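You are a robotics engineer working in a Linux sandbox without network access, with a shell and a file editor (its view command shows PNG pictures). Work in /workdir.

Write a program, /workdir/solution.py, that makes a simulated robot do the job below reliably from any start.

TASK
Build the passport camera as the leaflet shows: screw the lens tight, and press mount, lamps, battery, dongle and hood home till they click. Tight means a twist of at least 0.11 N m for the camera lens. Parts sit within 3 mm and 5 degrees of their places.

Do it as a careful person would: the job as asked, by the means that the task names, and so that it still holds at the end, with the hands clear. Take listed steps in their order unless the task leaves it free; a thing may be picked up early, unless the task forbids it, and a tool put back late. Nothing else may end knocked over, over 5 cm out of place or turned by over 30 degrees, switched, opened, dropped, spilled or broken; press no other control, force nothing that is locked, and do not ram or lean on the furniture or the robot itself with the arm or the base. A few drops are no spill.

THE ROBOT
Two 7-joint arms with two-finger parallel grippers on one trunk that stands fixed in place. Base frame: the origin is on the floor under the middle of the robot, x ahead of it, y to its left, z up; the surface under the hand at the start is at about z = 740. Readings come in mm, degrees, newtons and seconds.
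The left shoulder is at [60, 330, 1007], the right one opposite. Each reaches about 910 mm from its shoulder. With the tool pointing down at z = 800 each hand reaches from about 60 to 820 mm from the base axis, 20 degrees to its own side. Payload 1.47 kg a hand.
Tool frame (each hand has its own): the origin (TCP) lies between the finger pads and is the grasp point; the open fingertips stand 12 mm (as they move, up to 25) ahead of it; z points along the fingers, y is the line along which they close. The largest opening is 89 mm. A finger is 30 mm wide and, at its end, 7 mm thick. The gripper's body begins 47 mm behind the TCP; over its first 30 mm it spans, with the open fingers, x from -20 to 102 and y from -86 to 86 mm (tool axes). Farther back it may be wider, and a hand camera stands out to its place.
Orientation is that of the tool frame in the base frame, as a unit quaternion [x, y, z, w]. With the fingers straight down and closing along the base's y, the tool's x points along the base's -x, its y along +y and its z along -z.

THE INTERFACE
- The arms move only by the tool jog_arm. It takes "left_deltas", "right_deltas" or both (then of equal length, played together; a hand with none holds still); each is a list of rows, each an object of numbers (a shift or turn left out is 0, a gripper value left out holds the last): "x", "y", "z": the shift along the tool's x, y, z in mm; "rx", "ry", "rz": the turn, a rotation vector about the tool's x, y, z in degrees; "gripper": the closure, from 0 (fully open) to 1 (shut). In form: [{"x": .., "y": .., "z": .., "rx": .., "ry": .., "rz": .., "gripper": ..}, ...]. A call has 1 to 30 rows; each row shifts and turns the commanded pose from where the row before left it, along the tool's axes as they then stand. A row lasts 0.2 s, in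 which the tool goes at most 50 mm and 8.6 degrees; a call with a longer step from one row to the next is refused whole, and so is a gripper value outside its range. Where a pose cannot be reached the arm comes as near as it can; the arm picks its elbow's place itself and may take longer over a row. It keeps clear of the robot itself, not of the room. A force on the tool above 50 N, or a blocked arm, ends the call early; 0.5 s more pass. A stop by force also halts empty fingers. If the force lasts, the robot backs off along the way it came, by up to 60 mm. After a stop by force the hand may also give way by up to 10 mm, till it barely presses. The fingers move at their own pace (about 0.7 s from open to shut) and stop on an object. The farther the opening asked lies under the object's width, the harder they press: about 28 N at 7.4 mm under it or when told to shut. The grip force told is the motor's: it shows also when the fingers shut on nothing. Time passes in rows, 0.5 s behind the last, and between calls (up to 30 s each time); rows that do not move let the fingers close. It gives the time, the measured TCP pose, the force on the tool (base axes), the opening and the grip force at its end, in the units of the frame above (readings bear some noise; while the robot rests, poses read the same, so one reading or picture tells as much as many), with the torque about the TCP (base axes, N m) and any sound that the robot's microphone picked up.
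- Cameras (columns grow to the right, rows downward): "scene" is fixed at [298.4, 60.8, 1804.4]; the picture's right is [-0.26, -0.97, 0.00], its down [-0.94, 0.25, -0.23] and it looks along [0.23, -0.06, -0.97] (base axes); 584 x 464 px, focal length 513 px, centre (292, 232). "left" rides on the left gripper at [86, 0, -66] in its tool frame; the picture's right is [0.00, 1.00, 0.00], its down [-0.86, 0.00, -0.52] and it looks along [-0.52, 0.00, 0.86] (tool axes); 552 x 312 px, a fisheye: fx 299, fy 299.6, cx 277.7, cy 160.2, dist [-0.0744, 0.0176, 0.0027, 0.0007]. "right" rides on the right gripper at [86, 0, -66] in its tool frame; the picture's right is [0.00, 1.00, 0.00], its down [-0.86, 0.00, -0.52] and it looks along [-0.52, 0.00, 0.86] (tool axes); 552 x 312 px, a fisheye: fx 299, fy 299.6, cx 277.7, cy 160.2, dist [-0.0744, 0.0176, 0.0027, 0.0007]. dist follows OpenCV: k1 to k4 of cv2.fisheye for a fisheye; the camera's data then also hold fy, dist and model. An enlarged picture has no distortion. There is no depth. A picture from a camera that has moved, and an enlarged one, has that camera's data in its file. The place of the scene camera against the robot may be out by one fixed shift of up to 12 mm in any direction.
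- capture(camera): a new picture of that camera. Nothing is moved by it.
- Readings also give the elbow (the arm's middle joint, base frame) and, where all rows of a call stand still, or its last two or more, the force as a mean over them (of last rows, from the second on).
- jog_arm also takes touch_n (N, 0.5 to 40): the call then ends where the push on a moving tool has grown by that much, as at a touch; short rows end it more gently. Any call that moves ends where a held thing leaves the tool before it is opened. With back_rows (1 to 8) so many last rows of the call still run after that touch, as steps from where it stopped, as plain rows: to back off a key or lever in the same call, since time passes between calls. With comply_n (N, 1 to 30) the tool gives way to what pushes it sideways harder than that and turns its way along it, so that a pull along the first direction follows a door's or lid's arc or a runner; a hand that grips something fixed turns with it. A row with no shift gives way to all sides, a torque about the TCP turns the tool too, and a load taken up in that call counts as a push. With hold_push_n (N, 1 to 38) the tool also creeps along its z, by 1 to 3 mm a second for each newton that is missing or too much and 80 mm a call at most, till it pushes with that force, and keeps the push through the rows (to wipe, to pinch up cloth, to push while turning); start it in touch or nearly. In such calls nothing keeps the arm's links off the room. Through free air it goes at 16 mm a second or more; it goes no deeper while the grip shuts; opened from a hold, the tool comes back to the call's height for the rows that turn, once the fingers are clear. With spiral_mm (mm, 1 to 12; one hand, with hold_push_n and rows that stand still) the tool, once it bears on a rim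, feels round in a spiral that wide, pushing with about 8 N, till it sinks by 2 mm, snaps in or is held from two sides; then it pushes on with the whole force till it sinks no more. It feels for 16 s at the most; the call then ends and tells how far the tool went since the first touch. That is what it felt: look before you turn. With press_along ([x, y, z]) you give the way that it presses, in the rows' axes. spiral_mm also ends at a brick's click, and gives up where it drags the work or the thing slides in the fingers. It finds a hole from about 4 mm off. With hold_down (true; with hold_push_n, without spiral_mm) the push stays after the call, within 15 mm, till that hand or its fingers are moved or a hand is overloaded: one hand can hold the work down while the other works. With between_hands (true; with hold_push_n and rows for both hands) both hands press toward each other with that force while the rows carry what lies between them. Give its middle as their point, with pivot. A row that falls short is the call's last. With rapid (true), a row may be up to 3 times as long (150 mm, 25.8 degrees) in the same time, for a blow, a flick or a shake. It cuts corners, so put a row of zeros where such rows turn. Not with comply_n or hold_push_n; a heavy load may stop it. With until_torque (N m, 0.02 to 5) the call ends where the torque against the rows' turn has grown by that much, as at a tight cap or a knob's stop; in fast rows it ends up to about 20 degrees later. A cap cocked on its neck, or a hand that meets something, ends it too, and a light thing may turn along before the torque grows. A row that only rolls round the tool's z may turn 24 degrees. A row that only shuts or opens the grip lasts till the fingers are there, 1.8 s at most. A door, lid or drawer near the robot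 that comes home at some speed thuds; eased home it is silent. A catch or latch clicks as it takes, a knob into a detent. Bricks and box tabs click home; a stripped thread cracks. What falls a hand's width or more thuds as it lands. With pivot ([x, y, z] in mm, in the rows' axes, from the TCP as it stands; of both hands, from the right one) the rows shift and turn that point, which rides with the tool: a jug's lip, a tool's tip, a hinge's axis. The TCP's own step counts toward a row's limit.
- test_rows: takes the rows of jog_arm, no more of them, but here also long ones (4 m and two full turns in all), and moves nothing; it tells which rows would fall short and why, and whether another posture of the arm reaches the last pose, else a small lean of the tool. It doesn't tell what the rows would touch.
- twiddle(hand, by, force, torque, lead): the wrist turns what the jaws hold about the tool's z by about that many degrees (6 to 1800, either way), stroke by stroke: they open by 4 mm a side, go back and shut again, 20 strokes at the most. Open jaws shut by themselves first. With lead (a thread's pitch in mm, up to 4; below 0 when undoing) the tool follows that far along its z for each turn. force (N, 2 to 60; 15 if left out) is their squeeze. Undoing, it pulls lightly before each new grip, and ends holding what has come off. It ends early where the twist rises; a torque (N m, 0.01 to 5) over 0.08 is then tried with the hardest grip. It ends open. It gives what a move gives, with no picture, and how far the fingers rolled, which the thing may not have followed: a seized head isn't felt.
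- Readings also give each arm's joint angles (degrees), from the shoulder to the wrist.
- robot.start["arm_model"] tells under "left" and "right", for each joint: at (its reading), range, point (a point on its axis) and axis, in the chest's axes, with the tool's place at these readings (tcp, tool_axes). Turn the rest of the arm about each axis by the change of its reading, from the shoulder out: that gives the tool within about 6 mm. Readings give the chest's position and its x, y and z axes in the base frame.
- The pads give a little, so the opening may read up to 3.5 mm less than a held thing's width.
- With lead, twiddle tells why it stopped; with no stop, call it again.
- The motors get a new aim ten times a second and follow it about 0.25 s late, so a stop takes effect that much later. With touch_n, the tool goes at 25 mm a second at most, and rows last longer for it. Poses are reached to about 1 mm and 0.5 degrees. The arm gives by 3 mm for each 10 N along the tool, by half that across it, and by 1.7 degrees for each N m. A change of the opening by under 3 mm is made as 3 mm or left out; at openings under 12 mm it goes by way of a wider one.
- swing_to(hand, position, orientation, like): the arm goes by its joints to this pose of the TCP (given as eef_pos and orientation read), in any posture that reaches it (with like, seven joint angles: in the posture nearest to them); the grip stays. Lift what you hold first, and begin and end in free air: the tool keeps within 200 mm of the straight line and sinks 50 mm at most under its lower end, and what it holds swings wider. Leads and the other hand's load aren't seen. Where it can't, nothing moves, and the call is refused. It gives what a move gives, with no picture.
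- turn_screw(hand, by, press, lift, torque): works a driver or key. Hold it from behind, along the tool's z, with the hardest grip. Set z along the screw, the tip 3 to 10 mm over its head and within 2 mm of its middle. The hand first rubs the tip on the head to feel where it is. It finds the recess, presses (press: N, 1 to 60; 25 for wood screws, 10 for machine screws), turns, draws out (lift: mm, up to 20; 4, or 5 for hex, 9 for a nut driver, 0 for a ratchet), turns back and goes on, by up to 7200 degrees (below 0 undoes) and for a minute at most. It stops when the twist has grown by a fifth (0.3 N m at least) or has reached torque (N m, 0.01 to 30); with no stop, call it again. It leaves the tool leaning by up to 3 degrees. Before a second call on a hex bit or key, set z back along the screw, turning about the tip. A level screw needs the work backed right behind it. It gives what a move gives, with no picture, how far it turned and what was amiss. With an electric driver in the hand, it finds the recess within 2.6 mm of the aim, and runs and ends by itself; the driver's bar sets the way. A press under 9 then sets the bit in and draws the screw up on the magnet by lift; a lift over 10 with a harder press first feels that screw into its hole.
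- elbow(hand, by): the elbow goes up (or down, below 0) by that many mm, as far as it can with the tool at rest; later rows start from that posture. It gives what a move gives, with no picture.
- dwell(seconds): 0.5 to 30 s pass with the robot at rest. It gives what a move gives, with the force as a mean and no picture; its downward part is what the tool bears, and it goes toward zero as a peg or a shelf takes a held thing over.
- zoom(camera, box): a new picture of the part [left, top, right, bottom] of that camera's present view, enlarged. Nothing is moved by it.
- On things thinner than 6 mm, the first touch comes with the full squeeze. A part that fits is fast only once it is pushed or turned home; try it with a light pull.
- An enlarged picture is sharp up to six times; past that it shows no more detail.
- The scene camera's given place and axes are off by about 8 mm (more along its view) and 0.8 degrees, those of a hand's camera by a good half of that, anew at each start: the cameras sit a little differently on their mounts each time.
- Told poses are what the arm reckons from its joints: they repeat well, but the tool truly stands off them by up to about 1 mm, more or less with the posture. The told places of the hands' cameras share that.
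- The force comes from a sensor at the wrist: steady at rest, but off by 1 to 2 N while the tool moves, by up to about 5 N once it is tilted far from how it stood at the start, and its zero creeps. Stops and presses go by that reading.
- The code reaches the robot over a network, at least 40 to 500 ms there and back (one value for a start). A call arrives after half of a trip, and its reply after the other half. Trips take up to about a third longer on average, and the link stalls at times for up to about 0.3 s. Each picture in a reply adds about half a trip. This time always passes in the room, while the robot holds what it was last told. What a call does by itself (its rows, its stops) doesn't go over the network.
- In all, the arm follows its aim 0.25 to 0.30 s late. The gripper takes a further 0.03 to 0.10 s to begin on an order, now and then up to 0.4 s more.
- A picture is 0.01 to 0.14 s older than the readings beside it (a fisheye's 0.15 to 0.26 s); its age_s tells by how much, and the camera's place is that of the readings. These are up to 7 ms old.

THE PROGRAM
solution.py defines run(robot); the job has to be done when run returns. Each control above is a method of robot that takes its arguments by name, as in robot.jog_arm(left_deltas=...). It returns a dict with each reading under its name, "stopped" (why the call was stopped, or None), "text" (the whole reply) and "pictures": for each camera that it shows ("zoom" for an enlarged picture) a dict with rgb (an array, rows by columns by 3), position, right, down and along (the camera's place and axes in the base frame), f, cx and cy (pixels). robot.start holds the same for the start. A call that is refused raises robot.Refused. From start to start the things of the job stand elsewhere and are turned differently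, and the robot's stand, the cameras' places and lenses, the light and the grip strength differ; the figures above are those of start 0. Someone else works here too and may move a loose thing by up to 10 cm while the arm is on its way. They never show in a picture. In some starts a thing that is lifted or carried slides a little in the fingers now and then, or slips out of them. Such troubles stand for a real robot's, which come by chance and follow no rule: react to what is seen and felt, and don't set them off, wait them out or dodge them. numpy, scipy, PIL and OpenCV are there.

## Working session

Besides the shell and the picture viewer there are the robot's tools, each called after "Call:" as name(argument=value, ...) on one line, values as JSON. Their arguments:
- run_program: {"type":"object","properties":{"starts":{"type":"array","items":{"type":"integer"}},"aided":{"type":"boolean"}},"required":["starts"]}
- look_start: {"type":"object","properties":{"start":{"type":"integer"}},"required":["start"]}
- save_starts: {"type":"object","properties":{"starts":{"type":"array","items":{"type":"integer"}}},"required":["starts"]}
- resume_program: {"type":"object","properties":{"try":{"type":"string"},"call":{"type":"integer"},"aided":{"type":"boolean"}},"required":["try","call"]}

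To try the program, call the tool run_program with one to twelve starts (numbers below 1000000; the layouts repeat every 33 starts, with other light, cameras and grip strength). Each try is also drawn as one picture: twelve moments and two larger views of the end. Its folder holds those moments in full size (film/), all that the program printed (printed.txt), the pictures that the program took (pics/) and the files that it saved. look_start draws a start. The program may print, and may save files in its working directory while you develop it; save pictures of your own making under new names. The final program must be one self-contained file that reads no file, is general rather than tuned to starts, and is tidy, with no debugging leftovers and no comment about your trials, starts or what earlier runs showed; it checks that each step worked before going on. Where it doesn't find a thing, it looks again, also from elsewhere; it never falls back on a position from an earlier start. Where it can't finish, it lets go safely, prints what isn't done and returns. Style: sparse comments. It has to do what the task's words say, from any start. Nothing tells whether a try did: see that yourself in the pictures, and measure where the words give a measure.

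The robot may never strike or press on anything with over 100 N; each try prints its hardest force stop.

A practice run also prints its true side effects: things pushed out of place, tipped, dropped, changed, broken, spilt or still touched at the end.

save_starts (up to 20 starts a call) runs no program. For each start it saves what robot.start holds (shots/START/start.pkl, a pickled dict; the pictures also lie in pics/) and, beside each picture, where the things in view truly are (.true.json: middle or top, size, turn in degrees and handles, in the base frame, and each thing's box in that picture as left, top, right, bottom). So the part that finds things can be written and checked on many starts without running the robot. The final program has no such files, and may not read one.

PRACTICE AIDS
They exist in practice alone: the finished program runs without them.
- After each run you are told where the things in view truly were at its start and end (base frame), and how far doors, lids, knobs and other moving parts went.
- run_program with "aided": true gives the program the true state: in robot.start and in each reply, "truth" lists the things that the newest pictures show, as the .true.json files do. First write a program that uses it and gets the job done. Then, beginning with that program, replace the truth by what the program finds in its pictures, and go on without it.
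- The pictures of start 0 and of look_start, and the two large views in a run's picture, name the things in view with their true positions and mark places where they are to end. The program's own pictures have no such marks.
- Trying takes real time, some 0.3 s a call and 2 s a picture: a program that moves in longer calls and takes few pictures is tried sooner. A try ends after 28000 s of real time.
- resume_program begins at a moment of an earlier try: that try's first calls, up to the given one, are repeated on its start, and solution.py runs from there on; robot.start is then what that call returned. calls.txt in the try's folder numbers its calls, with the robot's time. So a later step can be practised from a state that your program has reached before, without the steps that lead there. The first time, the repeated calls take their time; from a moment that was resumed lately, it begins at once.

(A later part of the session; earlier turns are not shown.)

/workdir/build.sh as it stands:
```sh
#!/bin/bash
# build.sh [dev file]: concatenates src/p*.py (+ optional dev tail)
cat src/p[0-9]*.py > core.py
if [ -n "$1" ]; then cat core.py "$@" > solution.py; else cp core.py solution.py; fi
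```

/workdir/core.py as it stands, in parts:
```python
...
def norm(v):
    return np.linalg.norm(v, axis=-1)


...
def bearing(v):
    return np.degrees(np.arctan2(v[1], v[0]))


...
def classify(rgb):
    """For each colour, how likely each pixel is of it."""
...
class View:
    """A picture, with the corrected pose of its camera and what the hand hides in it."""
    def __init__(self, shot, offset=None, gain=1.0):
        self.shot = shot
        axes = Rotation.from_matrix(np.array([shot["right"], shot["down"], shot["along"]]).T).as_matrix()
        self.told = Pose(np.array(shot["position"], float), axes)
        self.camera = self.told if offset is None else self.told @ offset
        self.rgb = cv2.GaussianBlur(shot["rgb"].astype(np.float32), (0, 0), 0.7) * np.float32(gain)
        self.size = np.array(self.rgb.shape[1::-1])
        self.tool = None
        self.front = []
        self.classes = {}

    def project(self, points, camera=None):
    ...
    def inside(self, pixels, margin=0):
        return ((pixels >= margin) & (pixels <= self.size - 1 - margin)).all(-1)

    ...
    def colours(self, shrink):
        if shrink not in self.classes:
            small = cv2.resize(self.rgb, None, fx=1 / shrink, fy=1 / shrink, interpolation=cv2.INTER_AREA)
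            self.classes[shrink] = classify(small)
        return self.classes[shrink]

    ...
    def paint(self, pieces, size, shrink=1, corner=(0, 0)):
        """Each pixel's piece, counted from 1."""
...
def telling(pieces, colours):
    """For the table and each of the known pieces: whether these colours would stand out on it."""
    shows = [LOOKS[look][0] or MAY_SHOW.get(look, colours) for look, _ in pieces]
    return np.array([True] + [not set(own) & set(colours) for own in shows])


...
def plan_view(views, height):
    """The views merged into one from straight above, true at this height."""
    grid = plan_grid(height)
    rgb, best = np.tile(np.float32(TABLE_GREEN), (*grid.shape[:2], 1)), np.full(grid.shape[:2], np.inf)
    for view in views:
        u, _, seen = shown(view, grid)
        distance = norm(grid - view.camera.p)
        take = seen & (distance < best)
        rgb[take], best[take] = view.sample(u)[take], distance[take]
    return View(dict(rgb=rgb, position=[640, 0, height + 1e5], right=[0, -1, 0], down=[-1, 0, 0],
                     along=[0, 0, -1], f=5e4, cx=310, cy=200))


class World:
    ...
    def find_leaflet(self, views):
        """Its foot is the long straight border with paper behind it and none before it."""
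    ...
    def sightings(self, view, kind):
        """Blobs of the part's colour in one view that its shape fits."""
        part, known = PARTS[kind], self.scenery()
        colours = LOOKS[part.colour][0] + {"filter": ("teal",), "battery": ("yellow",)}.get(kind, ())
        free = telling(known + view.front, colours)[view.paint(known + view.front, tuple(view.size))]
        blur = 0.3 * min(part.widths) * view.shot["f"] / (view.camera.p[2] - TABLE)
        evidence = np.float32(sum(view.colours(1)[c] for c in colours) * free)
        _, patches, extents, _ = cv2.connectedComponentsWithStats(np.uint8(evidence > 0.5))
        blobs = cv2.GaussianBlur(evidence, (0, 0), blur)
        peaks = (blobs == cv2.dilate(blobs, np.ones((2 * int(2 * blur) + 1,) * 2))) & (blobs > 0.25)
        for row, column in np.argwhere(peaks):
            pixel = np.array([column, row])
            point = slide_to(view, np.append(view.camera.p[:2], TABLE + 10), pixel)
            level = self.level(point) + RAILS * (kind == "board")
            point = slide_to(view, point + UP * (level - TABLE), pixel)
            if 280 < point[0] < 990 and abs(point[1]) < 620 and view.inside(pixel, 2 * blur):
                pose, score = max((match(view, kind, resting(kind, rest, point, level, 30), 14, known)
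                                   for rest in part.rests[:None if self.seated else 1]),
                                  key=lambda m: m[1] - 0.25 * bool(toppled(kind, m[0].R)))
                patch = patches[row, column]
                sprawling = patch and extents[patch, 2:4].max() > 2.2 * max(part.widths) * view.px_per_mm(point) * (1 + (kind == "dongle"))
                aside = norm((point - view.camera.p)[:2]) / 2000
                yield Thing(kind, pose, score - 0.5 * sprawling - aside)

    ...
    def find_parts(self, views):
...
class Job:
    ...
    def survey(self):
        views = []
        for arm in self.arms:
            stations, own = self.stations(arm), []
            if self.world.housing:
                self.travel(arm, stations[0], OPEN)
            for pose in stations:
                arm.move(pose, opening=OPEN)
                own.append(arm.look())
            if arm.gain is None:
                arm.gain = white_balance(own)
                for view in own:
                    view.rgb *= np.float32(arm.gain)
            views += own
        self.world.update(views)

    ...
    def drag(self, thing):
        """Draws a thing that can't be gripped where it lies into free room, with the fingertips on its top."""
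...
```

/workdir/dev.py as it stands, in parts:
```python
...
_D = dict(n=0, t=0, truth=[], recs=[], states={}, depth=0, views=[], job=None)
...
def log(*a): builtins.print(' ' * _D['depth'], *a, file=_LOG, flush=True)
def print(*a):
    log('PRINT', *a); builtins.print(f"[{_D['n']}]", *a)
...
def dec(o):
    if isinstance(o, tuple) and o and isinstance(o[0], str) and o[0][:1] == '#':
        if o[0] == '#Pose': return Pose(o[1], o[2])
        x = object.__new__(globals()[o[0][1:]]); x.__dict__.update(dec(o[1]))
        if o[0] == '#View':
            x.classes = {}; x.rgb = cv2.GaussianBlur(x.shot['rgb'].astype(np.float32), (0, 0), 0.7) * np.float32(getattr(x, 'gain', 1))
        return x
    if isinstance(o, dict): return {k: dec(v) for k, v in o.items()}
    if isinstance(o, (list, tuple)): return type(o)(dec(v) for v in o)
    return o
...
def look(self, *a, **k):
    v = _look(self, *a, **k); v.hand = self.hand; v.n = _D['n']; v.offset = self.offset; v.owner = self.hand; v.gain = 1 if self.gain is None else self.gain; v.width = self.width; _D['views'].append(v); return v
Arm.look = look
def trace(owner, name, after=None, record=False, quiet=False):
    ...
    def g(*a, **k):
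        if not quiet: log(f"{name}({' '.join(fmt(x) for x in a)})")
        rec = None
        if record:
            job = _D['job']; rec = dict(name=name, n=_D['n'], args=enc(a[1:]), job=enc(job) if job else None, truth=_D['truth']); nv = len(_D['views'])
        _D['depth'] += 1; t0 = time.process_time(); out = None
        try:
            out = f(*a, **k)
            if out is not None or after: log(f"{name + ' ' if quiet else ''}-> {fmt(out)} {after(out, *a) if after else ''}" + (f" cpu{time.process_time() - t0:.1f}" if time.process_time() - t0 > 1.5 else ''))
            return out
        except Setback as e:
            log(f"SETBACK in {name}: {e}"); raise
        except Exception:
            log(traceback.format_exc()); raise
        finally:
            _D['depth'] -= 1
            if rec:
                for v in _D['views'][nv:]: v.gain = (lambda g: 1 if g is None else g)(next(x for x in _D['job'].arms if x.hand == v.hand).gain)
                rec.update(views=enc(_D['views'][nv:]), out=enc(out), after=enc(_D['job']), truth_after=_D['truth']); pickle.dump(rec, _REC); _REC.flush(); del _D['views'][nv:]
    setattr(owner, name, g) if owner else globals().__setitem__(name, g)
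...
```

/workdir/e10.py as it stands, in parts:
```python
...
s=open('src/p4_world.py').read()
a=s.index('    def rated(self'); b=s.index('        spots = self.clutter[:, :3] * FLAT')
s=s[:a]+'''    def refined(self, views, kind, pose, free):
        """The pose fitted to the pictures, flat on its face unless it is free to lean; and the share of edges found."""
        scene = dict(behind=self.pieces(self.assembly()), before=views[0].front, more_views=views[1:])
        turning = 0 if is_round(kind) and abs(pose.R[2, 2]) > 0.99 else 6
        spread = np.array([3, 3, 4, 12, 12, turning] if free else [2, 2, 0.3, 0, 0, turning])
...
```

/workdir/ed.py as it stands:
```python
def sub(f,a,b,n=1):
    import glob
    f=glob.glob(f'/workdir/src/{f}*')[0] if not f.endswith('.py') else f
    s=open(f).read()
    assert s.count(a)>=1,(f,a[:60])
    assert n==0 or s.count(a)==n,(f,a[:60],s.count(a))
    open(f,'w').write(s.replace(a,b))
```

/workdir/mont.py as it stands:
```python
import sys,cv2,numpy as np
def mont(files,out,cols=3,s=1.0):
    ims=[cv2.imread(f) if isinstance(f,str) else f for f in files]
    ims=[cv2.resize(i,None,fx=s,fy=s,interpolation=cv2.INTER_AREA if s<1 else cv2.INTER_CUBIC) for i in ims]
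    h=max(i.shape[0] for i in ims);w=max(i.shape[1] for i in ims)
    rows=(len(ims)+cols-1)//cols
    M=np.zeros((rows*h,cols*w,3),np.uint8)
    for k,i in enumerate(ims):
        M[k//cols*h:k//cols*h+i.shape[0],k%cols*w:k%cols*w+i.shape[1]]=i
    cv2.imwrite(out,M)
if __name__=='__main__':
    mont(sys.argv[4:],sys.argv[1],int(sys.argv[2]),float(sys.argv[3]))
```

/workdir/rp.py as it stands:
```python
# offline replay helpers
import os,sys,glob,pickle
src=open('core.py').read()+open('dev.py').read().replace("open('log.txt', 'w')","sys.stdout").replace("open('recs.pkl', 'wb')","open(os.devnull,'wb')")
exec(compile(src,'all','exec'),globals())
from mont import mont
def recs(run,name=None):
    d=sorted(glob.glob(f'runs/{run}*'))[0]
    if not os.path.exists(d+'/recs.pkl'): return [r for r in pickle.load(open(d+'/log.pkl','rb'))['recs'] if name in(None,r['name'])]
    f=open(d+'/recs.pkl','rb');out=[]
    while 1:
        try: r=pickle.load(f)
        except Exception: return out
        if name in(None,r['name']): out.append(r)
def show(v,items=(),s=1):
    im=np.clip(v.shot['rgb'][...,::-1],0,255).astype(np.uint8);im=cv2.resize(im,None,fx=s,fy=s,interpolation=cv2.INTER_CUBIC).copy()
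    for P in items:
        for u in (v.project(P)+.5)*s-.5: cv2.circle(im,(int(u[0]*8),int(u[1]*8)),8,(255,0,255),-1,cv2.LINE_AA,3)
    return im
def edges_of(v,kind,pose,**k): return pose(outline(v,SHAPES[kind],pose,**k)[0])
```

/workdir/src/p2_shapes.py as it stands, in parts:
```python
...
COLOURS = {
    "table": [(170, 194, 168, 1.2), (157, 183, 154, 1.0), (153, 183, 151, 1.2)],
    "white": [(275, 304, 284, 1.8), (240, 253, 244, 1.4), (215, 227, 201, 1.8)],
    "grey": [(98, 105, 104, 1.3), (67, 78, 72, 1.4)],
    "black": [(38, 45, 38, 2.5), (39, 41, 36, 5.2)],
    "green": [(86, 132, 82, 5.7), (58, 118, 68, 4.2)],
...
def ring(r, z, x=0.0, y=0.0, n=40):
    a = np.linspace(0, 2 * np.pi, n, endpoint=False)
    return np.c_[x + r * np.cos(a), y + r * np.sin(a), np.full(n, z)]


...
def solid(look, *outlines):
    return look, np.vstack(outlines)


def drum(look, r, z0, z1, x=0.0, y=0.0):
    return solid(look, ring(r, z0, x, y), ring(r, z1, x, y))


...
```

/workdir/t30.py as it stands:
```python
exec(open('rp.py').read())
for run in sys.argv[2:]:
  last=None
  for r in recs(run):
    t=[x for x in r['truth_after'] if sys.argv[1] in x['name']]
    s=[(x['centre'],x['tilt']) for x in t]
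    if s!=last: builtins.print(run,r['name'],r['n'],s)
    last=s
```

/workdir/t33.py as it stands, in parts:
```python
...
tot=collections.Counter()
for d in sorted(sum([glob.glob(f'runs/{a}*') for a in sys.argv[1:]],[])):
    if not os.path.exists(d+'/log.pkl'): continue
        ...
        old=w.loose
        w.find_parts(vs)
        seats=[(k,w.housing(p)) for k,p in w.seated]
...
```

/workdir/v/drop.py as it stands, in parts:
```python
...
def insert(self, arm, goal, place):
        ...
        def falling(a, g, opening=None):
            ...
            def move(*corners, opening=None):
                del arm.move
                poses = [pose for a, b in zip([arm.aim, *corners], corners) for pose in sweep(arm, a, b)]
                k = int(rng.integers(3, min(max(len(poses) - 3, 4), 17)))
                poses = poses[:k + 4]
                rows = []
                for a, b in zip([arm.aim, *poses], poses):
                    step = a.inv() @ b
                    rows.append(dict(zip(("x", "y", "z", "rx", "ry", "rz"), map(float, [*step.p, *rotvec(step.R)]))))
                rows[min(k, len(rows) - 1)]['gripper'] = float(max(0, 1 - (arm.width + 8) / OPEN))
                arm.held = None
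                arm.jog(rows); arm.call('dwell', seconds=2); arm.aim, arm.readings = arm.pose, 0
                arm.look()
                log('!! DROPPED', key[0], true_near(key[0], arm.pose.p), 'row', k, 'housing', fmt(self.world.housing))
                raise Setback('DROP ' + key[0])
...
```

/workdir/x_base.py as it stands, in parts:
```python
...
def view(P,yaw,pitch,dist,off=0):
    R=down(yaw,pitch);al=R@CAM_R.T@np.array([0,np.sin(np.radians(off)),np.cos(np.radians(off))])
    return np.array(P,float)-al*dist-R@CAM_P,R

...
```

View /workdir/v/a.png

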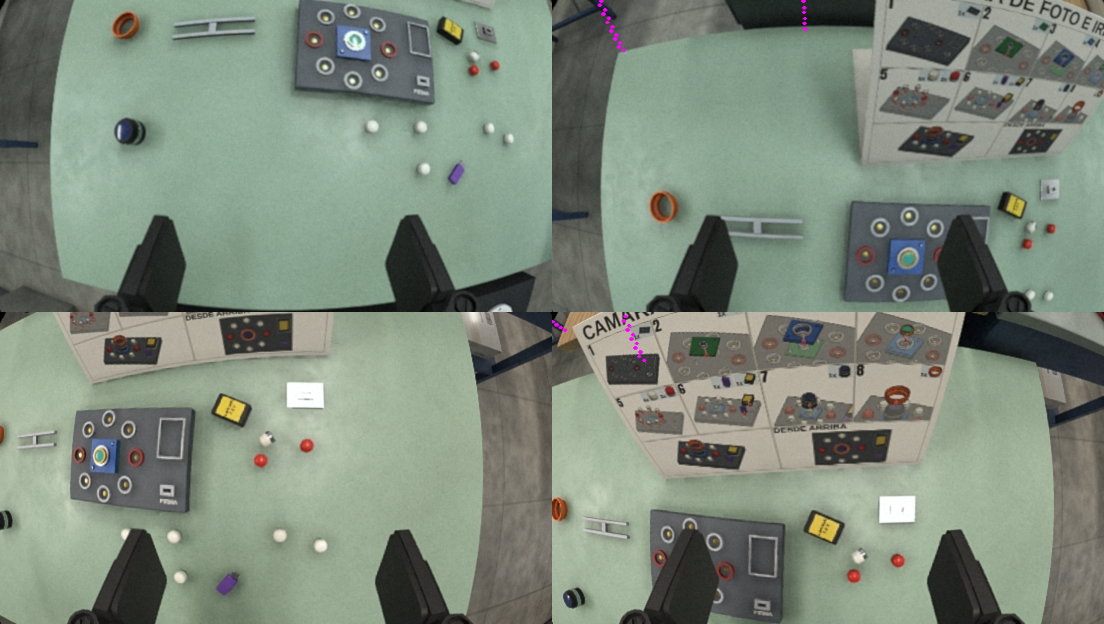

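```bash
cd /workdir && cat > t36.py <<'E'
exec(open('rp.py').read())
P_=builtins.print
for d in sorted(sum([glob.glob(f'runs/{a}*') for a in sys.argv[1:]],[])):
    if not os.path.exists(d+'/log.pkl'): continue
    out=[]
    for r in recs(d[5:],'survey'):
        if len(r['views'])<6: continue
        w=dec(r['after']).world
        if os.environ.get('RE') and w.housing:
            w.leaflet=[]
            try: w.find_leaflet(dec(r['views']))
            except Setback: out.append('none');continue
        if not w.leaflet: continue
        p=w.leaflet[0][1];a,b=p[4],p[8]
        c=((a+b)/2)[:2];s=(c,norm(a-b),bearing(a-b)-90)
        if not out or isinstance(out[-1],str) or norm(out[-1][0]-c)>12 or abs(out[-1][1]-s[1])>25: out.append(s)
    if out: P_(d[5:].replace('start',''),'H',w.housing.p[:2].round(),*[o if isinstance(o,str) else f"({o[0][0]:.0f},{o[0][1]:.0f} w{o[1]:.0f} a{o[2]:.0f})" for o in out])
E
python t36.py 018 019 020 022 023
```

```text
018_10 H [475.  62.] (782,62 w436 a0) (995,405 w396 a-1) (782,62 w436 a0) (995,405 w396 a-1) (782,62 w436 a0)
018_11 H [672.  95.] (780,112 w432 a0)
018_4 H [473. 133.] (780,110 w436 a0)
018_5 H [531.  20.] (826,-40 w432 a0)
018_6 H [685. -43.] (829,-37 w440 a-1)
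018_7 H [686. -12.] (834,-40 w432 a0)
018_8 H [433.  26.] (770,57 w436 a2)
018_9 H [662. -20.] (995,393 w396 a-1) (782,12 w432 a1)
019_10 H [474.  63.] (782,62 w436 a0) (997,405 w396 a-1) (782,62 w428 a0) (995,405 w396 a-1)
019_11 H [672.  91.] (780,112 w432 a0)
019_4 H [473. 133.] (780,114 w436 a-1)
019_8 H [434.  26.] (770,57 w436 a2)
020_12 H [689. -17.] (831,-39 w440 a1)
020_14 H [597.  75.] (733,165 w440 a-1)
020_15 H [576.  82.] (830,99 w436 a1)
020_16 H [635. -91.] (782,-92 w440 a0)
020_17 H [626.  94.] (834,58 w436 a0)
020_18 H [705.  94.] (825,133 w440 a2)
020_19 H [650. 151.] (780,112 w440 a-1)
022_0 H [619.  22.] (761,-95 w440 a4) (993,403 w396 a-1) (763,-95 w440 a4) (993,401 w396 a-1) (761,-95 w440 a4) (993,405 w396 a-1) (763,-95 w440 a4) (993,405 w396 a-1) (763,-95 w440 a4) (993,405 w396 a-1) (763,-95 w440 a4)
022_12 H [693. -16.] (831,-39 w440 a1)
022_13 H [653. 141.] (780,114 w436 a-1)
022_16 H [635. -90.] (782,-92 w440 a0)
023_0 H [619.  21.] (763,-95 w440 a4) (993,403 w396 a-1) (763,-95 w440 a4) (993,401 w396 a-1) (765,-94 w440 a3) (993,405 w396 a-1) (767,-94 w440 a3) (993,401 w396 a-1) (765,-94 w440 a3) (993,405 w396 a-1) (767,-94 w440 a3) (993,401 w396 a-1) (765,-94 w440 a3) (993,405 w396 a-1) (765,-96 w436 a3)
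023_12 H [693. -15.] (831,-39 w440 a1)
023_13 H [654. 142.] (780,114 w436 a-1)
023_16 H [636. -90.] (782,-92 w440 a0)
```

```bash
cd /workdir && cat > e16.py <<'E'
from ed import sub
sub('p4','np.mgrid[-180:200:2, -560:560:4, 0:1]','np.mgrid[-180:130:2, -560:560:4, 0:1]')
sub('p2','''[solid("mirror", ring(8.5, 0), ring(9.45, 0.9), ring(9.45, 6.1)), solid(colour, *body)]''','''[solid("chrome", ring(8.5, 0)), drum("mirror", 9.45, 0.9, 6.1), solid(colour, *body)]''')
sub('p2','''    "hole": (''','''    "chrome": ((), None),
    "hole": (''')
sub('p2','''"black", "red")}''','''"black", "red"), "chrome": ()}''')
sub('p3','2 * top / np.isin(looks, list(maps)).sum()','2 * top / max(np.isin(looks, [*maps, "chrome"]).sum(), 1)')
E
python e16.py && ./build.sh && cat > t35.py <<'E'
exec(open('rp.py').read())
P_=builtins.print
ims=[]
for run,n,p in (('023_start0',212,(488,400,762)),('023_start0',20,(488,400,762)),('019_start8',20,(610,-376,750)),('019_start8',20,(430,-375,750))):
  r=next(r for r in recs(run,'survey') if r['n']==n)
  for v in dec(r['views']):
    u=v.project(np.array(p,float))
    if not v.inside(u,15): continue
    C=v.colours(1);names=list(C);cl=np.argmax([C[k] for k in names],0)
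    im=np.array([COLOURS[k][0][:3] for k in names])[cl].clip(0,255).astype(np.uint8)
    ims.append(np.vstack([cv2.resize(cv2.getRectSubPix(np.clip(a,0,255).astype(np.uint8)[...,::-1].copy(),(48,48),tuple(map(float,u))),(120,120),interpolation=0) for a in (v.rgb,im)]))
mont(ims,'v/a.png',8)
E
python t35.py; (python t33.py 023 018 > v/o1.txt 2>&1 &  python t33.py 022 020 019 > v/o2.txt 2>&1; wait); cat v/o1.txt v/o2.txt | cut -c1-160 | grep -v "^[0-9_]* [0-9]* [0-9] +battery[^ ]* [^ ]*$"
```

```text
018_9 22 1 +filter[352, 139]:0.50
Counter({'n': 76, 'old': 46, 'new': 4})
019_8 20 2 -pod[610, -376]t0 +pod[534, 118]:0.20
022_12 312 0 -emitter[702, -373]t142 +emitter[686, -92]:0.23
022_12 351 3 -emitter[702, -373]t142 +battery[517, 11]:0.84 +emitter[687, -95]:0.29
022_12 387 0 -emitter[702, -373]t142 +emitter[690, -95]:0.26
022_13 523 1 +pod[565, -17]:0.99
022_16 498 0 -emitter[651, -286]t142 +emitter[635, -121]:0.30
022_16 554 0 -emitter[651, -286]t142 +emitter[634, -2]:0.25
022_16 590 3 -emitter[651, -286]t142 +emitter[634, -2]:0.36
022_16 622 0 -emitter[651, -286]t142 +emitter[632, -1]:0.14
Counter({'n': 103, 'old': 74, 'new': 21})
```

View /workdir/v/a.png

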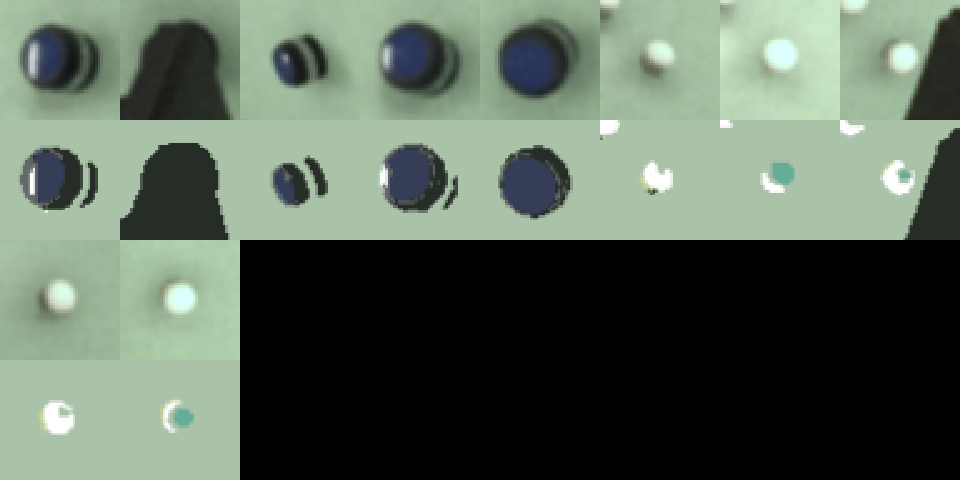

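```bash
cd /workdir && cat > e17.py <<'E'
from ed import sub
sub('p3','''        self.rgb = cv2.GaussianBlur(shot["rgb"].astype(np.float32), (0, 0), 0.7) * np.float32(gain)
        self.size = np.array(self.rgb.shape[1::-1])
        self.tool = None
        self.front = []
        self.classes = {}
''','''        self.size = np.array(shot["rgb"].shape[1::-1])
        self.tool = None
        self.front = []
        self.balance(gain)

    def balance(self, gain):
        self.gain, self.classes = np.float32(gain), {}
        self.rgb = cv2.GaussianBlur(self.shot["rgb"].astype(np.float32), (0, 0), 0.7) * self.gain
''')
sub('p3','''            self.classes[shrink] = classify(small)
''','''            white = np.float32(COLOURS["white"][1][:3])
            self.classes[shrink] = classify(np.minimum(small, white * (255 * self.gain / white).min()))
''')
sub('p7','view.rgb *= np.float32(arm.gain)','view.balance(arm.gain)')
sub('p4','''        free = telling(known + view.front, colours)[view.paint(known + view.front, tuple(view.size))]
''','''        free = telling(known + view.front, colours)[view.paint(known + view.front, tuple(view.size))]
        free = cv2.erode(np.uint8(free), np.ones((3, 3)))
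''')
sub('p4','''    return View(dict(rgb=rgb, position''','''    return View(dict(rgb=rgb / 2, position''')
sub('p4','''f=5e4, cx=310, cy=200))''','''f=5e4, cx=310, cy=200), gain=2)''')
sub('dev.py',"v.gain = 1 if self.gain is None else self.gain; ","")
sub('dev.py',"                for v in _D['views'][nv:]: v.gain = (lambda g: 1 if g is None else g)(next(x for x in _D['job'].arms if x.hand == v.hand).gain)\n","")
sub('dev.py',"x.classes = {}; x.rgb = cv2.GaussianBlur(x.shot['rgb'].astype(np.float32), (0, 0), 0.7) * np.float32(getattr(x, 'gain', 1))","x.balance(getattr(x, 'gain', 1))")
sub('dev.py',"            x.balance(getattr(x, 'gain', 1))\n","            x.balance(getattr(x, 'gain', 1))\n        if o[0] == '#World':\n            x.__dict__.setdefault('letdowns', []); x.leaflet = [('paper', p) for _, p in x.leaflet]\n")
sub('t33.py',"        w.find_parts(vs)","        w.find_leaflet(vs);w.find_parts(vs)")
E
python e17.py && ./build.sh; (python t33.py 023 018 > v/o1.txt 2>&1 &  python t33.py 022 020 019 > v/o2.txt 2>&1; wait); cat v/o1.txt v/o2.txt | cut -c1-160 | grep -v "^[0-9_]* [0-9]* [0-9] +battery[^ ]* [^ ]*$"
```

```text
018_9 22 1 +filter[352, 139]:0.50
Counter({'n': 76, 'old': 46, 'new': 4})
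022_13 523 1 +pod[565, -17]:0.99
Counter({'n': 103, 'old': 74, 'new': 5})
```

```bash
cd /workdir && (RE=1 python t36.py 018 019 022_start0 023_start0 | cut -c1-150 > v/o1.txt 2>&1 &  python t22.py 023 > v/o2.txt 2>&1; wait); cat v/o1.txt; cut -c1-150 v/o2.txt
```

```text
018_10 H [475.  62.] (782,62 w436 a0)
018_11 H [672.  95.] (780,112 w432 a0)
018_4 H [473. 133.] (780,110 w436 a0)
018_5 H [531.  20.] (826,-40 w432 a0)
018_6 H [685. -43.] (829,-37 w440 a-1)
018_7 H [686. -12.] (834,-40 w432 a0)
018_8 H [433.  26.] (770,57 w436 a2)
018_9 H [662. -20.] (782,12 w432 a0)
019_10 H [474.  63.] (782,62 w436 a0)
019_11 H [672.  91.] (780,112 w432 a0)
019_4 H [473. 133.] (780,114 w436 a-1)
019_8 H [434.  26.] (770,57 w436 a2)
022_0 H [619.  22.] (761,-95 w440 a4)
023_0 H [619.  21.] (763,-95 w440 a4)
023_0 34 board true 0  [0.92 t0 b-172 e0.8] [0.58 t5 b-19 e10.3] [0.56 t0 b-150 e11.2]
023_0 65 board true 0  [0.93 t0 b-178 e1.4] [0.59 t5 b-13 e3.1] [0.56 t6 b-15 e10.4]
023_0 229 pod true 90  [0.97 t90 b124 e0.5] [0.81 t73 b-49 e3.9] [0.78 t80 b-52 e4.9]
023_0 314 pod true 90  [0.95 t90 b-137 e2.0] [0.75 t90 b43 e4.1] [0.68 t48 b-138 e5.4]
023_0 386 emitter true 90  [1.12 t90 b-83 e0.8] [0.62 t90 b-66 e1.6] [0.60 t90 b-95 e0.7]
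023_0 500 pod true 90  [0.90 t90 b-160 e1.1] [0.73 t52 b-154 e3.6] [0.69 t0 b-139 e0.4]
023_0 573 pod true 90  [1.13 t90 b-39 e1.1] [0.71 t67 b127 e3.6] [0.64 t33 b-130 e5.8]
023_0 674 dongle true 90  [1.08 t90 b140 e1.7] [0.97 t88 b140 e1.2] [0.96 t90 b-40 e7.7]
023_0 776 lens true 31  [0.93 t31 b2 e1.9] [0.52 t116 b171 e10.1] [0.48 t0 b124 e7.0]
023_0 792 lens true 0  [1.10 t0 b-21 e0.9] [0.52 t115 b149 e13.5] [0.52 t115 b157 e13.7]
023_12 34 board true 0  [1.04 t0 b-132 e1.0] [0.70 t5 b-16 e7.2] [0.70 t0 b-93 e11.7]
023_13 211 pod true 90  [0.34 t90 b80 e87.5] [0.26 t0 b-5 e84.1] [0.25 t90 b-97 e81.0]
023_13 230 pod true 0  [0.36 t90 b13 e100.4] [0.32 t84 b14 e98.9] [0.30 t0 b-64 e102.0]
023_13 287 pod true 0  [0.39 t97 b12 e86.3] [0.33 t0 b60 e96.5] [0.31 t90 b12 e87.5]
023_13 315 pod true 0  [0.32 t0 b46 e91.5] [0.30 t90 b13 e91.1] [0.23 t90 b55 e88.7]
023_13 343 pod true 0  [0.30 t90 b-10 e89.9] [0.26 t0 b-45 e73.1] [0.26 t142 b127 e96.9]
023_13 371 pod true 0  [0.21 t90 b46 e88.3] [0.20 t142 b126 e95.4] [0.20 t14 b-169 e93.9]
023_13 398 pod true 0  [0.55 t107 b13 e83.7] [0.48 t90 b13 e84.4] [0.42 t90 b104 e85.2]
023_13 421 pod true 0  [0.32 t0 b74 e92.4] [0.29 t90 b92 e88.6] [0.28 t90 b-77 e91.9]
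023_13 449 pod true 0  [0.40 t90 b-173 e99.4] [0.36 t90 b99 e90.8] [0.29 t35 b0 e93.0]
023_16 107 mount true 13  [1.12 t13 b69 e2.7] [0.64 t15 b73 e8.3] [0.61 t11 b63 e8.2]
023_16 246 pod true 90  [1.01 t90 b98 e1.0] [0.89 t78 b-75 e3.2] [0.78 t59 b-168 e3.9]
023_16 262 pod true 0  [1.16 t5 b37 e3.0] [0.94 t0 b-87 e1.0] [0.79 t62 b39 e2.7]
023_16 291 pod true 0  [0.29 t0 b109 e106.5] [0.26 t85 b-87 e104.5] [0.25 t90 b-101 e94.1]
023_16 335 pod true 0  [0.42 t90 b0 e104.7] [0.35 t90 b-2 e108.4] [0.35 t90 b-93 e93.9]
023_16 359 pod true 0  [0.40 t58 b177 e104.5] [0.34 t90 b-87 e102.2] [0.32 t90 b-0 e101.3]
023_16 383 pod true 0  [0.26 t142 b-17 e90.3] [0.26 t90 b81 e104.5] [0.25 t142 b-6 e100.8]
023_16 411 pod true 0  [0.43 t115 b-3 e109.9] [0.42 t90 b-89 e103.9] [0.31 t90 b0 e101.8]
023_16 438 pod true 0  [0.36 t35 b-46 e105.1] [0.26 t142 b-7 e94.5] [0.25 t90 b-29 e103.4]
023_16 468 pod true 0  [0.30 t90 b-0 e98.5] [0.26 t0 b54 e107.5] [0.24 t33 b-3 e109.3]
023_16 496 pod true 0  [0.33 t142 b-2 e107.1] [0.25 t35 b-48 e104.5] [0.24 t57 b76 e96.9]
board 8 [0.92, 0.93, 1.2] 0.62 1.7
mount 10 [1.12, 1.2, 1.33] 0.9 2.0
filter 8 [1.23, 1.28, 1.32] 1.0 0.1
pod 40 [0.21, 0.3, 0.99] 0.42 3.4
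emitter 6 [1.12, 1.26, 1.45] 0.83 1.9
battery 2 [1.38, 1.38, 1.39] 1.0 0.4
dongle 5 [1.08, 1.19, 1.4] 0.8 2.4
lens 3 [0.93, 0.97, 1.1] 0.33 3.9
hood 2 [1.42, 1.42, 1.43] 1.0 0.1
```

```bash
cd /workdir && sed -i 's/k = int(rng.integers(3, min(max(len(poses) - 3, 4), 17)))/k = int(rng.integers(4, min(max(len(poses) - 2, 5), 19)))/' v/drop.py && ./build.sh dev.py v/drop.py && cp -r src v/src_024 && cat > res.py <<'E'
import sys,glob,re
for d in sorted(sum([glob.glob(f'runs/{a}*') for a in sys.argv[1:]],[])):
    print('##',d)
    for l in open(d+'/log.txt'):
        l=re.sub(' +',' ',l.strip())
        if l.startswith('!! MOVED'): last=l
        if l.startswith('!! DROPPED'): print('  DROP',last[9:].split(' [')[0],last.split('->')[1]) if 'last' in dir() else 0; last='!! MOVED same [->'
        elif l.startswith('PRINT') and 'DROP' not in l or 'Traceback' in l or 'REFUSED' in l or 'above 50' in l or l.startswith('drag('): print('   ',l[:120])
E
```

```text
(no output)
```

Call:
run_program(starts=[12,13,16,7], aided=true)

```text
start 12: the program ran to its end; ended at 1411 s after 588 calls; force stops 0; side effects: pc pod0 on the floor; picture: runs/024_start12/film.png
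truly, at the start (base frame, mm): camera housing middle [692.0, -17.0, 760.0], turned 89.0 degrees; sensor board middle [673.0, 171.0, 756.0], turned -74.0 degrees; lens filter middle [557.0, 247.0, 745.0], turned 125.0 degrees; lens mount middle [761.0, 147.0, 747.0], turned 104.0 degrees; camera lens middle [749.0, 392.0, 762.0], turned -118.0 degrees; lens hood middle [493.0, 105.0, 752.0], turned 121.0 degrees; iris emitter middle [709.0, -329.0, 750.0], turned -95.0 degrees; flash pod middle [536.0, -107.0, 750.0], turned -73.0 degrees; flash pod middle [794.0, -420.0, 750.0], turned 166.0 degrees; flash pod middle [485.0, -74.0, 750.0], turned 10.0 degrees; iris emitter middle [635.0, -331.0, 750.0], turned 179.0 degrees; flash pod middle [794.0, -167.0, 750.0], turned -127.0 degrees; flash pod middle [497.0, -326.0, 750.0], turned -119.0 degrees; flash pod middle [585.0, -297.0, 750.0], turned -84.0 degrees; camera battery middle [520.0, 8.0, 751.0], turned -37.0 degrees; signing dongle middle [717.0, -213.0, 746.0], turned 8.0 degrees
truly, at the end (base frame, mm): camera housing middle [693.0, -17.0, 760.0], turned 89.0 degrees; sensor board middle [692.0, -47.0, 772.0], turned -91.0 degrees; lens filter middle [692.0, -47.0, 783.0], turned -103.0 degrees; lens mount middle [692.0, -47.0, 777.0], turned 89.0 degrees; camera lens middle [749.0, 392.0, 762.0], turned -118.0 degrees; lens hood middle [493.0, 105.0, 752.0], turned 121.0 degrees; flash pod middle [736.0, -6.0, 777.0], turned -73.0 degrees; flash pod middle [752.0, -49.0, 777.0], turned -164.0 degrees; flash pod middle [485.0, -74.0, 750.0], turned 10.0 degrees; iris emitter middle [694.0, 13.0, 777.0], turned -151.0 degrees; flash pod middle [461.0, -200.0, 750.0], turned 30.0 degrees; flash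 pod middle [734.0, -91.0, 777.0], turned -103.0 degrees; flash pod middle [341.0, -89.0, 750.0], turned 165.0 degrees; camera battery middle [520.0, 8.0, 751.0], turned -37.0 degrees; signing dongle middle [717.0, -213.0, 746.0], turned 8.0 degrees
[45] Looking again: DROP board
[71] Looking again: the fingers missed the board
[131] Looking again: the fingers missed the mount
[161] Looking again: DROP mount
[203] Looking again: DROP filter
[271] Looking again: DROP pod
[325] Looking again: DROP pod
[381] Looking again: DROP emitter
[414] Looking again: no emitter is in sight
[441] Looking again: the emitter is not where it was
[468] Looking again: there was no room to take the emitter
[526] Looking again: DROP emitter
[546] Looking again: the emitter is not where it was
[570] Looking again: the emitter is not where it was
[586] Looking again: no emitter is in sight
[588] Not done: fit the pod, fit the pod, fit the pod, fit the emitter, fit the battery, fit the dongle, fit the lens, fit the hood
calls 588 time 1410.9

start 13: the program ran to its end; ended at 2419 s after 1015 calls; force stops 0; side effects: none; picture: runs/024_start13/film.png
truly, at the start (base frame, mm): camera housing middle [653.0, 141.0, 760.0], turned -77.0 degrees; sensor board middle [540.0, 337.0, 756.0], turned -74.0 degrees; lens filter middle [675.0, 412.0, 745.0], turned -98.0 degrees; lens mount middle [500.0, 218.0, 747.0], turned -7.0 degrees; camera lens middle [433.0, 403.0, 762.0], turned 123.0 degrees; lens hood middle [835.0, 443.0, 752.0], turned 142.0 degrees; iris emitter middle [513.0, 111.0, 750.0], turned 74.0 degrees; flash pod middle [564.0, -17.0, 750.0], turned -61.0 degrees; flash pod middle [624.0, -125.0, 750.0], turned -125.0 degrees; flash pod middle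 [819.0, -224.0, 750.0], turned 163.0 degrees; iris emitter middle [735.0, -88.0, 750.0], turned 23.0 degrees; flash pod middle [455.0, 41.0, 750.0], turned 152.0 degrees; flash pod middle [455.0, 163.0, 750.0], turned -7.0 degrees; flash pod middle [669.0, -262.0, 750.0], turned 64.0 degrees; camera battery middle [486.0, -64.0, 751.0], turned 6.0 degrees; signing dongle middle [505.0, -291.0, 746.0], turned 91.0 degrees
truly, at the end (base frame, mm): camera housing middle [653.0, 141.0, 760.0], turned -77.0 degrees; sensor board middle [646.0, 171.0, 772.0], turned -77.0 degrees; lens mount middle [646.0, 170.0, 777.0], turned -77.0 degrees; camera lens middle [646.0, 170.0, 800.0], turned 79.0 degrees; lens hood middle [646.0, 170.0, 827.0], turned 142.0 degrees; iris emitter middle [633.0, 229.0, 777.0], turned 91.0 degrees; flash pod middle [588.0, 157.0, 777.0], turned -117.0 degrees; flash pod middle [697.0, 138.0, 777.0], turned -93.0 degrees; flash pod middle [705.0, 184.0, 777.0], turned -168.0 degrees; iris emitter middle [660.0, 112.0, 777.0], turned 101.0 degrees; flash pod middle [678.0, 221.0, 777.0], turned -148.0 degrees; flash pod middle [615.0, 119.0, 777.0], turned -14.0 degrees; flash pod middle [595.0, 202.0, 777.0], turned -132.0 degrees; camera battery middle [702.0, 62.0, 777.0], turned 103.0 degrees; signing dongle middle [629.0, 45.0, 788.0], turned -77.0 degrees; board rest middle [519.0, 407.0, 745.0], turned -68.0 degrees
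[41] Looking again: DROP board
[105] Looking again: DROP mount
[172] Looking again: DROP filter
[256] Looking again: DROP pod
[283] Looking again: the fingers missed the pod
[306] Looking again: the fingers met something over the pod
[337] Looking again: the fingers met something over the pod
[395] Looking again: DROP pod
[438] Looking again: DROP emitter
[522] Looking again: DROP emitter
[560] Looking again: DROP pod
[651] Looking again: DROP pod
[735] Looking again: DROP battery
[808] Looking again: DROP dongle
[878] Looking again: DROP lens
[969] Looking again: DROP hood
[1015] The camera is built.
calls 1015 time 2419.2

start 16: the program ran to its end; ended at 2363 s after 1035 calls; force stops 0; side effects: none; picture: runs/024_start16/film.png
truly, at the start (base frame, mm): camera housing middle [634.0, -90.0, 760.0], turned -90.0 degrees; sensor board middle [521.0, 77.0, 756.0], turned -116.0 degrees; lens filter middle [677.0, 205.0, 745.0], turned -47.0 degrees; lens mount middle [696.0, 95.0, 747.0], turned -172.0 degrees; camera lens middle [432.0, 261.0, 762.0], turned 92.0 degrees; lens hood middle [774.0, 239.0, 752.0], turned 19.0 degrees; iris emitter middle [533.0, -434.0, 750.0], turned 103.0 degrees; flash pod middle [608.0, -539.0, 750.0], turned 4.0 degrees; flash pod middle [740.0, -196.0, 750.0], turned 160.0 degrees; flash pod middle [740.0, -251.0, 750.0], turned -164.0 degrees; iris emitter middle [735.0, -488.0, 750.0], turned 65.0 degrees; flash pod middle [515.0, -104.0, 750.0], turned -114.0 degrees; flash pod middle [804.0, -377.0, 750.0], turned 58.0 degrees; flash pod middle [627.0, -403.0, 750.0], turned 128.0 degrees; camera battery middle [470.0, -192.0, 751.0], turned 127.0 degrees; signing dongle middle [566.0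, -333.0, 746.0], turned -87.0 degrees
truly, at the end (base frame, mm): camera housing middle [630.0, -92.0, 760.0], turned -88.0 degrees; sensor board middle [629.0, -62.0, 772.0], turned -88.0 degrees; lens mount middle [352.0, -24.0, 766.0], turned 16.0 degrees; camera lens middle [377.0, -17.0, 762.0], turned -89.0 degrees; lens hood middle [774.0, 239.0, 752.0], turned 19.0 degrees; iris emitter middle [627.0, -2.0, 777.0], turned 170.0 degrees; flash pod middle [588.0, -106.0, 777.0], turned 59.0 degrees; flash pod middle [670.0, -18.0, 777.0], turned 176.0 degrees; flash pod middle [673.0, -103.0, 777.0], turned -163.0 degrees; iris emitter middle [631.0, -122.0, 777.0], turned 97.0 degrees; flash pod middle [585.0, -21.0, 777.0], turned -114.0 degrees; flash pod middle [689.0, -60.0, 777.0], turned 87.0 degrees; flash pod middle [569.0, -64.0, 777.0], turned -86.0 degrees; camera battery middle [663.0, -179.0, 777.0], turned 92.0 degrees; signing dongle middle [588.0, -181.0, 788.0], turned -88.0 degrees
[41] Looking again: DROP board
[104] Looking again: DROP mount
[144] Looking again: DROP filter
[192] Looking again: DROP pod
[306] Looking again: DROP emitter
[346] Looking again: DROP pod
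[370] Looking again: DROP pod
[462] Looking again: DROP pod
[537] Looking again: DROP battery
[600] Looking again: DROP dongle
[668] Looking again: the dongle is not in its seat
[751] Looking again: DROP lens
[813] Looking again: the lens is not in its seat
[858] Looking again: the lens is not in its seat
[931] Looking again: the fingers met something beside the lens
[955] Looking again: the lens is not in its seat
[1009] Looking again: the lens is not where it was
[1033] Looking again: the lens is not where it was
[1035] Not done: fit the lens, fit the hood
calls 1035 time 2363.5

start 7: the program ran to its end; ended at 2430 s after 916 calls; force stops 1, the hardest at 50 N; side effects: none; picture: runs/024_start7/film.png
truly, at the start (base frame, mm): camera housing middle [699.0, -17.0, 760.0], turned -92.0 degrees; sensor board middle [651.0, 186.0, 756.0], turned -87.0 degrees; lens filter middle [474.0, -14.0, 745.0], turned -143.0 degrees; lens mount middle [752.0, 328.0, 747.0], turned 38.0 degrees; camera lens middle [762.0, 237.0, 762.0], turned 40.0 degrees; lens hood middle [545.0, 130.0, 752.0], turned -83.0 degrees; iris emitter middle [664.0, -364.0, 750.0], turned 131.0 degrees; flash pod middle [623.0, -320.0, 750.0], turned -90.0 degrees; flash pod middle [565.0, -149.0, 750.0], turned -120.0 degrees; flash pod middle [636.0, -421.0, 750.0], turned -40.0 degrees; iris emitter middle [720.0, -511.0, 750.0], turned 39.0 degrees; flash pod middle [511.0, -113.0, 750.0], turned -135.0 degrees; flash pod middle [528.0, -427.0, 750.0], turned -179.0 degrees; flash pod middle [646.0, -166.0, 750.0], turned -97.0 degrees; camera battery middle [741.0, -239.0, 751.0], turned -153.0 degrees; signing dongle middle [617.0, -239.0, 746.0], turned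 -2.0 degrees
truly, at the end (base frame, mm): camera housing middle [686.0, -10.0, 760.0], turned -91.0 degrees; sensor board middle [687.0, 20.0, 772.0], turned -90.0 degrees; lens mount middle [687.0, 20.0, 777.0], turned 90.0 degrees; camera lens middle [687.0, 20.0, 800.0], turned 106.0 degrees; lens hood middle [687.0, 20.0, 827.0], turned -104.0 degrees; iris emitter middle [689.0, 80.0, 777.0], turned 159.0 degrees; flash pod middle [731.0, 61.0, 777.0], turned -59.0 degrees; flash pod middle [728.0, -24.0, 777.0], turned -105.0 degrees; flash pod middle [747.0, 18.0, 777.0], turned -11.0 degrees; iris emitter middle [685.0, -40.0, 777.0], turned 44.0 degrees; flash pod middle [646.0, 63.0, 777.0], turned -120.0 degrees; flash pod middle [627.0, 21.0, 777.0], turned -172.0 degrees; flash pod middle [644.0, -22.0, 777.0], turned -58.0 degrees; camera battery middle [714.0, -99.0, 777.0], turned -91.0 degrees; signing dongle middle [639.0, -97.0, 788.0], turned 88.0 degrees
[46] Looking again: DROP board
[95] Looking again: DROP mount
[161] Looking again: DROP filter
[210] Looking again: DROP pod
[271] Looking again: the pod is not where it was
[340] Looking again: DROP emitter
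[408] Looking again: DROP emitter
[464] Looking again: DROP pod
[532] Looking again: DROP pod
[604] Looking again: DROP battery
[689] Looking again: DROP dongle
[743] Looking again: DROP lens
[854] Looking again: DROP hood
[916] The camera is built.
calls 916 time 2429.5
```

```bash
cd /workdir && python res.py 024 | cut -c1-110; python t30.py filter 024_start13 024_start7 | tail -12
```

```text
## runs/024_start12
  DROP sensor board  [697.0, -8.0, 780.0] yaw-92.0 tilt18
    PRINT Looking again: the fingers missed the board
    PRINT Looking again: the fingers missed the mount
  DROP lens mount  [542.0, 244.0, 747.0] yaw20.0 tilt0
  DROP lens filter  [586.0, 196.0, 745.0] yaw-87.0 tilt180
  DROP flash pod  [821.0, -249.0, 750.0] yaw-162.0 tilt90
  DROP flash pod  [341.0, -89.0, 750.0] yaw165.0 tilt90
  DROP iris emitter  [724.0, -339.0, 751.0] yaw157.0 tilt142
    PRINT Looking again: no emitter is in sight
    PRINT Looking again: the emitter is not where it was
    drag( emitter<721.5,-334.2,759.2 y17 p-0>)
    PRINT Looking again: there was no room to take the emitter
    #523 swing_to position=(520.00 -280.00 1000.00) REFUSED
  DROP iris emitter  [1445.0, 682.0, 14.0] yaw47.0 tilt14
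    PRINT Looking again: the emitter is not where it was
    PRINT Looking again: the emitter is not where it was
    PRINT Looking again: no emitter is in sight
    PRINT Not done: fit the pod, fit the pod, fit the pod, fit the emitter, fit the battery, fit the dongle, f
## runs/024_start13
  DROP sensor board  [523.0, 293.0, 752.0] yaw-52.0 tilt13
  DROP lens mount  [528.0, 201.0, 760.0] yaw-19.0 tilt23
  DROP lens filter  [669.0, 398.0, 745.0] yaw-113.0 tilt0
  DROP flash pod  [638.0, -134.0, 750.0] yaw-43.0 tilt90
    PRINT Looking again: the fingers missed the pod
    PRINT Looking again: the fingers met something over the pod
    drag( pod<621.4,-123.5,740.2 yaw0.0 z1.000>)
    PRINT Looking again: the fingers met something over the pod
  DROP flash pod  [445.0, 10.0, 751.0] yaw-87.0 tilt142
  DROP same 
  DROP iris emitter  [523.0, 120.0, 750.0] yaw76.0 tilt0
  DROP flash pod  [442.0, 235.0, 750.0] yaw1.0 tilt0
  DROP flash pod  [432.0, -93.0, 750.0] yaw-77.0 tilt90
  DROP camera battery  [669.0, 56.0, 783.0] yaw94.0 tilt14
  DROP signing dongle  [661.0, -7.0, 746.0] yaw168.0 tilt90
  DROP camera lens  [546.0, 278.0, 761.0] yaw-10.0 tilt90
  DROP lens hood  [811.0, 436.0, 752.0] yaw156.0 tilt0
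    PRINT The camera is built.
## runs/024_start16
  DROP sensor board  [488.0, 91.0, 751.0] yaw-117.0 tilt12
  DROP lens mount  [686.0, 61.0, 747.0] yaw-177.0 tilt0
  DROP lens filter  [655.0, 78.0, 745.0] yaw43.0 tilt180
  DROP flash pod  [752.0, -396.0, 750.0] yaw54.0 tilt0
  DROP iris emitter  [509.0, -531.0, 750.0] yaw122.0 tilt0
  DROP flash pod  [597.0, -72.0, 777.0] yaw154.0 tilt131
  DROP flash pod  [590.0, -485.0, 750.0] yaw11.0 tilt0
  DROP flash pod  [396.0, -40.0, 751.0] yaw-37.0 tilt142
  DROP camera battery  [504.0, -186.0, 751.0] yaw114.0 tilt0
  DROP same 
    PRINT Looking again: the dongle is not in its seat
  DROP camera lens  [548.0, 48.0, 762.0] yaw61.0 tilt0
    PRINT Looking again: the lens is not in its seat
    PRINT Looking again: the lens is not in its seat
    PRINT Looking again: the fingers met something beside the lens
    PRINT Looking again: the lens is not in its seat
    PRINT Looking again: the lens is not where it was
    PRINT Looking again: the lens is not where it was
    PRINT Not done: fit the lens, fit the hood
## runs/024_start7
  DROP sensor board  [665.0, 133.0, 746.0] yaw-87.0 tilt0
  DROP lens mount  [691.0, 43.0, 783.0] yaw90.0 tilt15
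  DROP lens filter  [562.0, 10.0, 745.0] yaw70.0 tilt180
  DROP flash pod  [710.0, -52.0, 776.0] yaw-24.0 tilt90
    PRINT Looking again: the pod is not where it was
  DROP iris emitter  [690.0, -552.0, 750.0] yaw158.0 tilt90
  DROP iris emitter  [644.0, -157.0, 750.0] yaw112.0 tilt90
  DROP flash pod  [476.0, -479.0, 750.0] yaw139.0 tilt90
  DROP flash pod  [563.0, -10.0, 750.0] yaw-113.0 tilt90
  DROP camera battery  [740.0, -172.0, 757.0] yaw-142.0 tilt90
  DROP signing dongle  [613.0, -233.0, 746.0] yaw6.0 tilt90
  DROP camera lens  [823.0, 188.0, 762.0] yaw54.0 tilt180
  DROP lens hood  [648.0, 71.0, 781.0] yaw-108.0 tilt8
    PRINT The camera is built.
024_start13 survey 20 [([675.0, 412.0, 745.0], 0)]
024_start13 survey 173 [([669.0, 398.0, 745.0], 0)]
024_start13 sight 195 [([647.0, 170.0, 801.0], 0)]
024_start13 press 203 [([646.0, 171.0, 783.0], 0)]
024_start13 press 234 [([646.0, 170.0, 783.0], 0)]
024_start13 press 924 [([646.0, 171.0, 783.0], 0)]
024_start13 screw 931 [([646.0, 170.0, 783.0], 0)]
024_start7 survey 20 [([474.0, -14.0, 745.0], 0)]
024_start7 survey 162 [([562.0, 10.0, 745.0], 180)]
024_start7 sight 186 [([686.0, 21.0, 800.0], 180)]
024_start7 press 194 [([686.0, 20.0, 783.0], 180)]
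```

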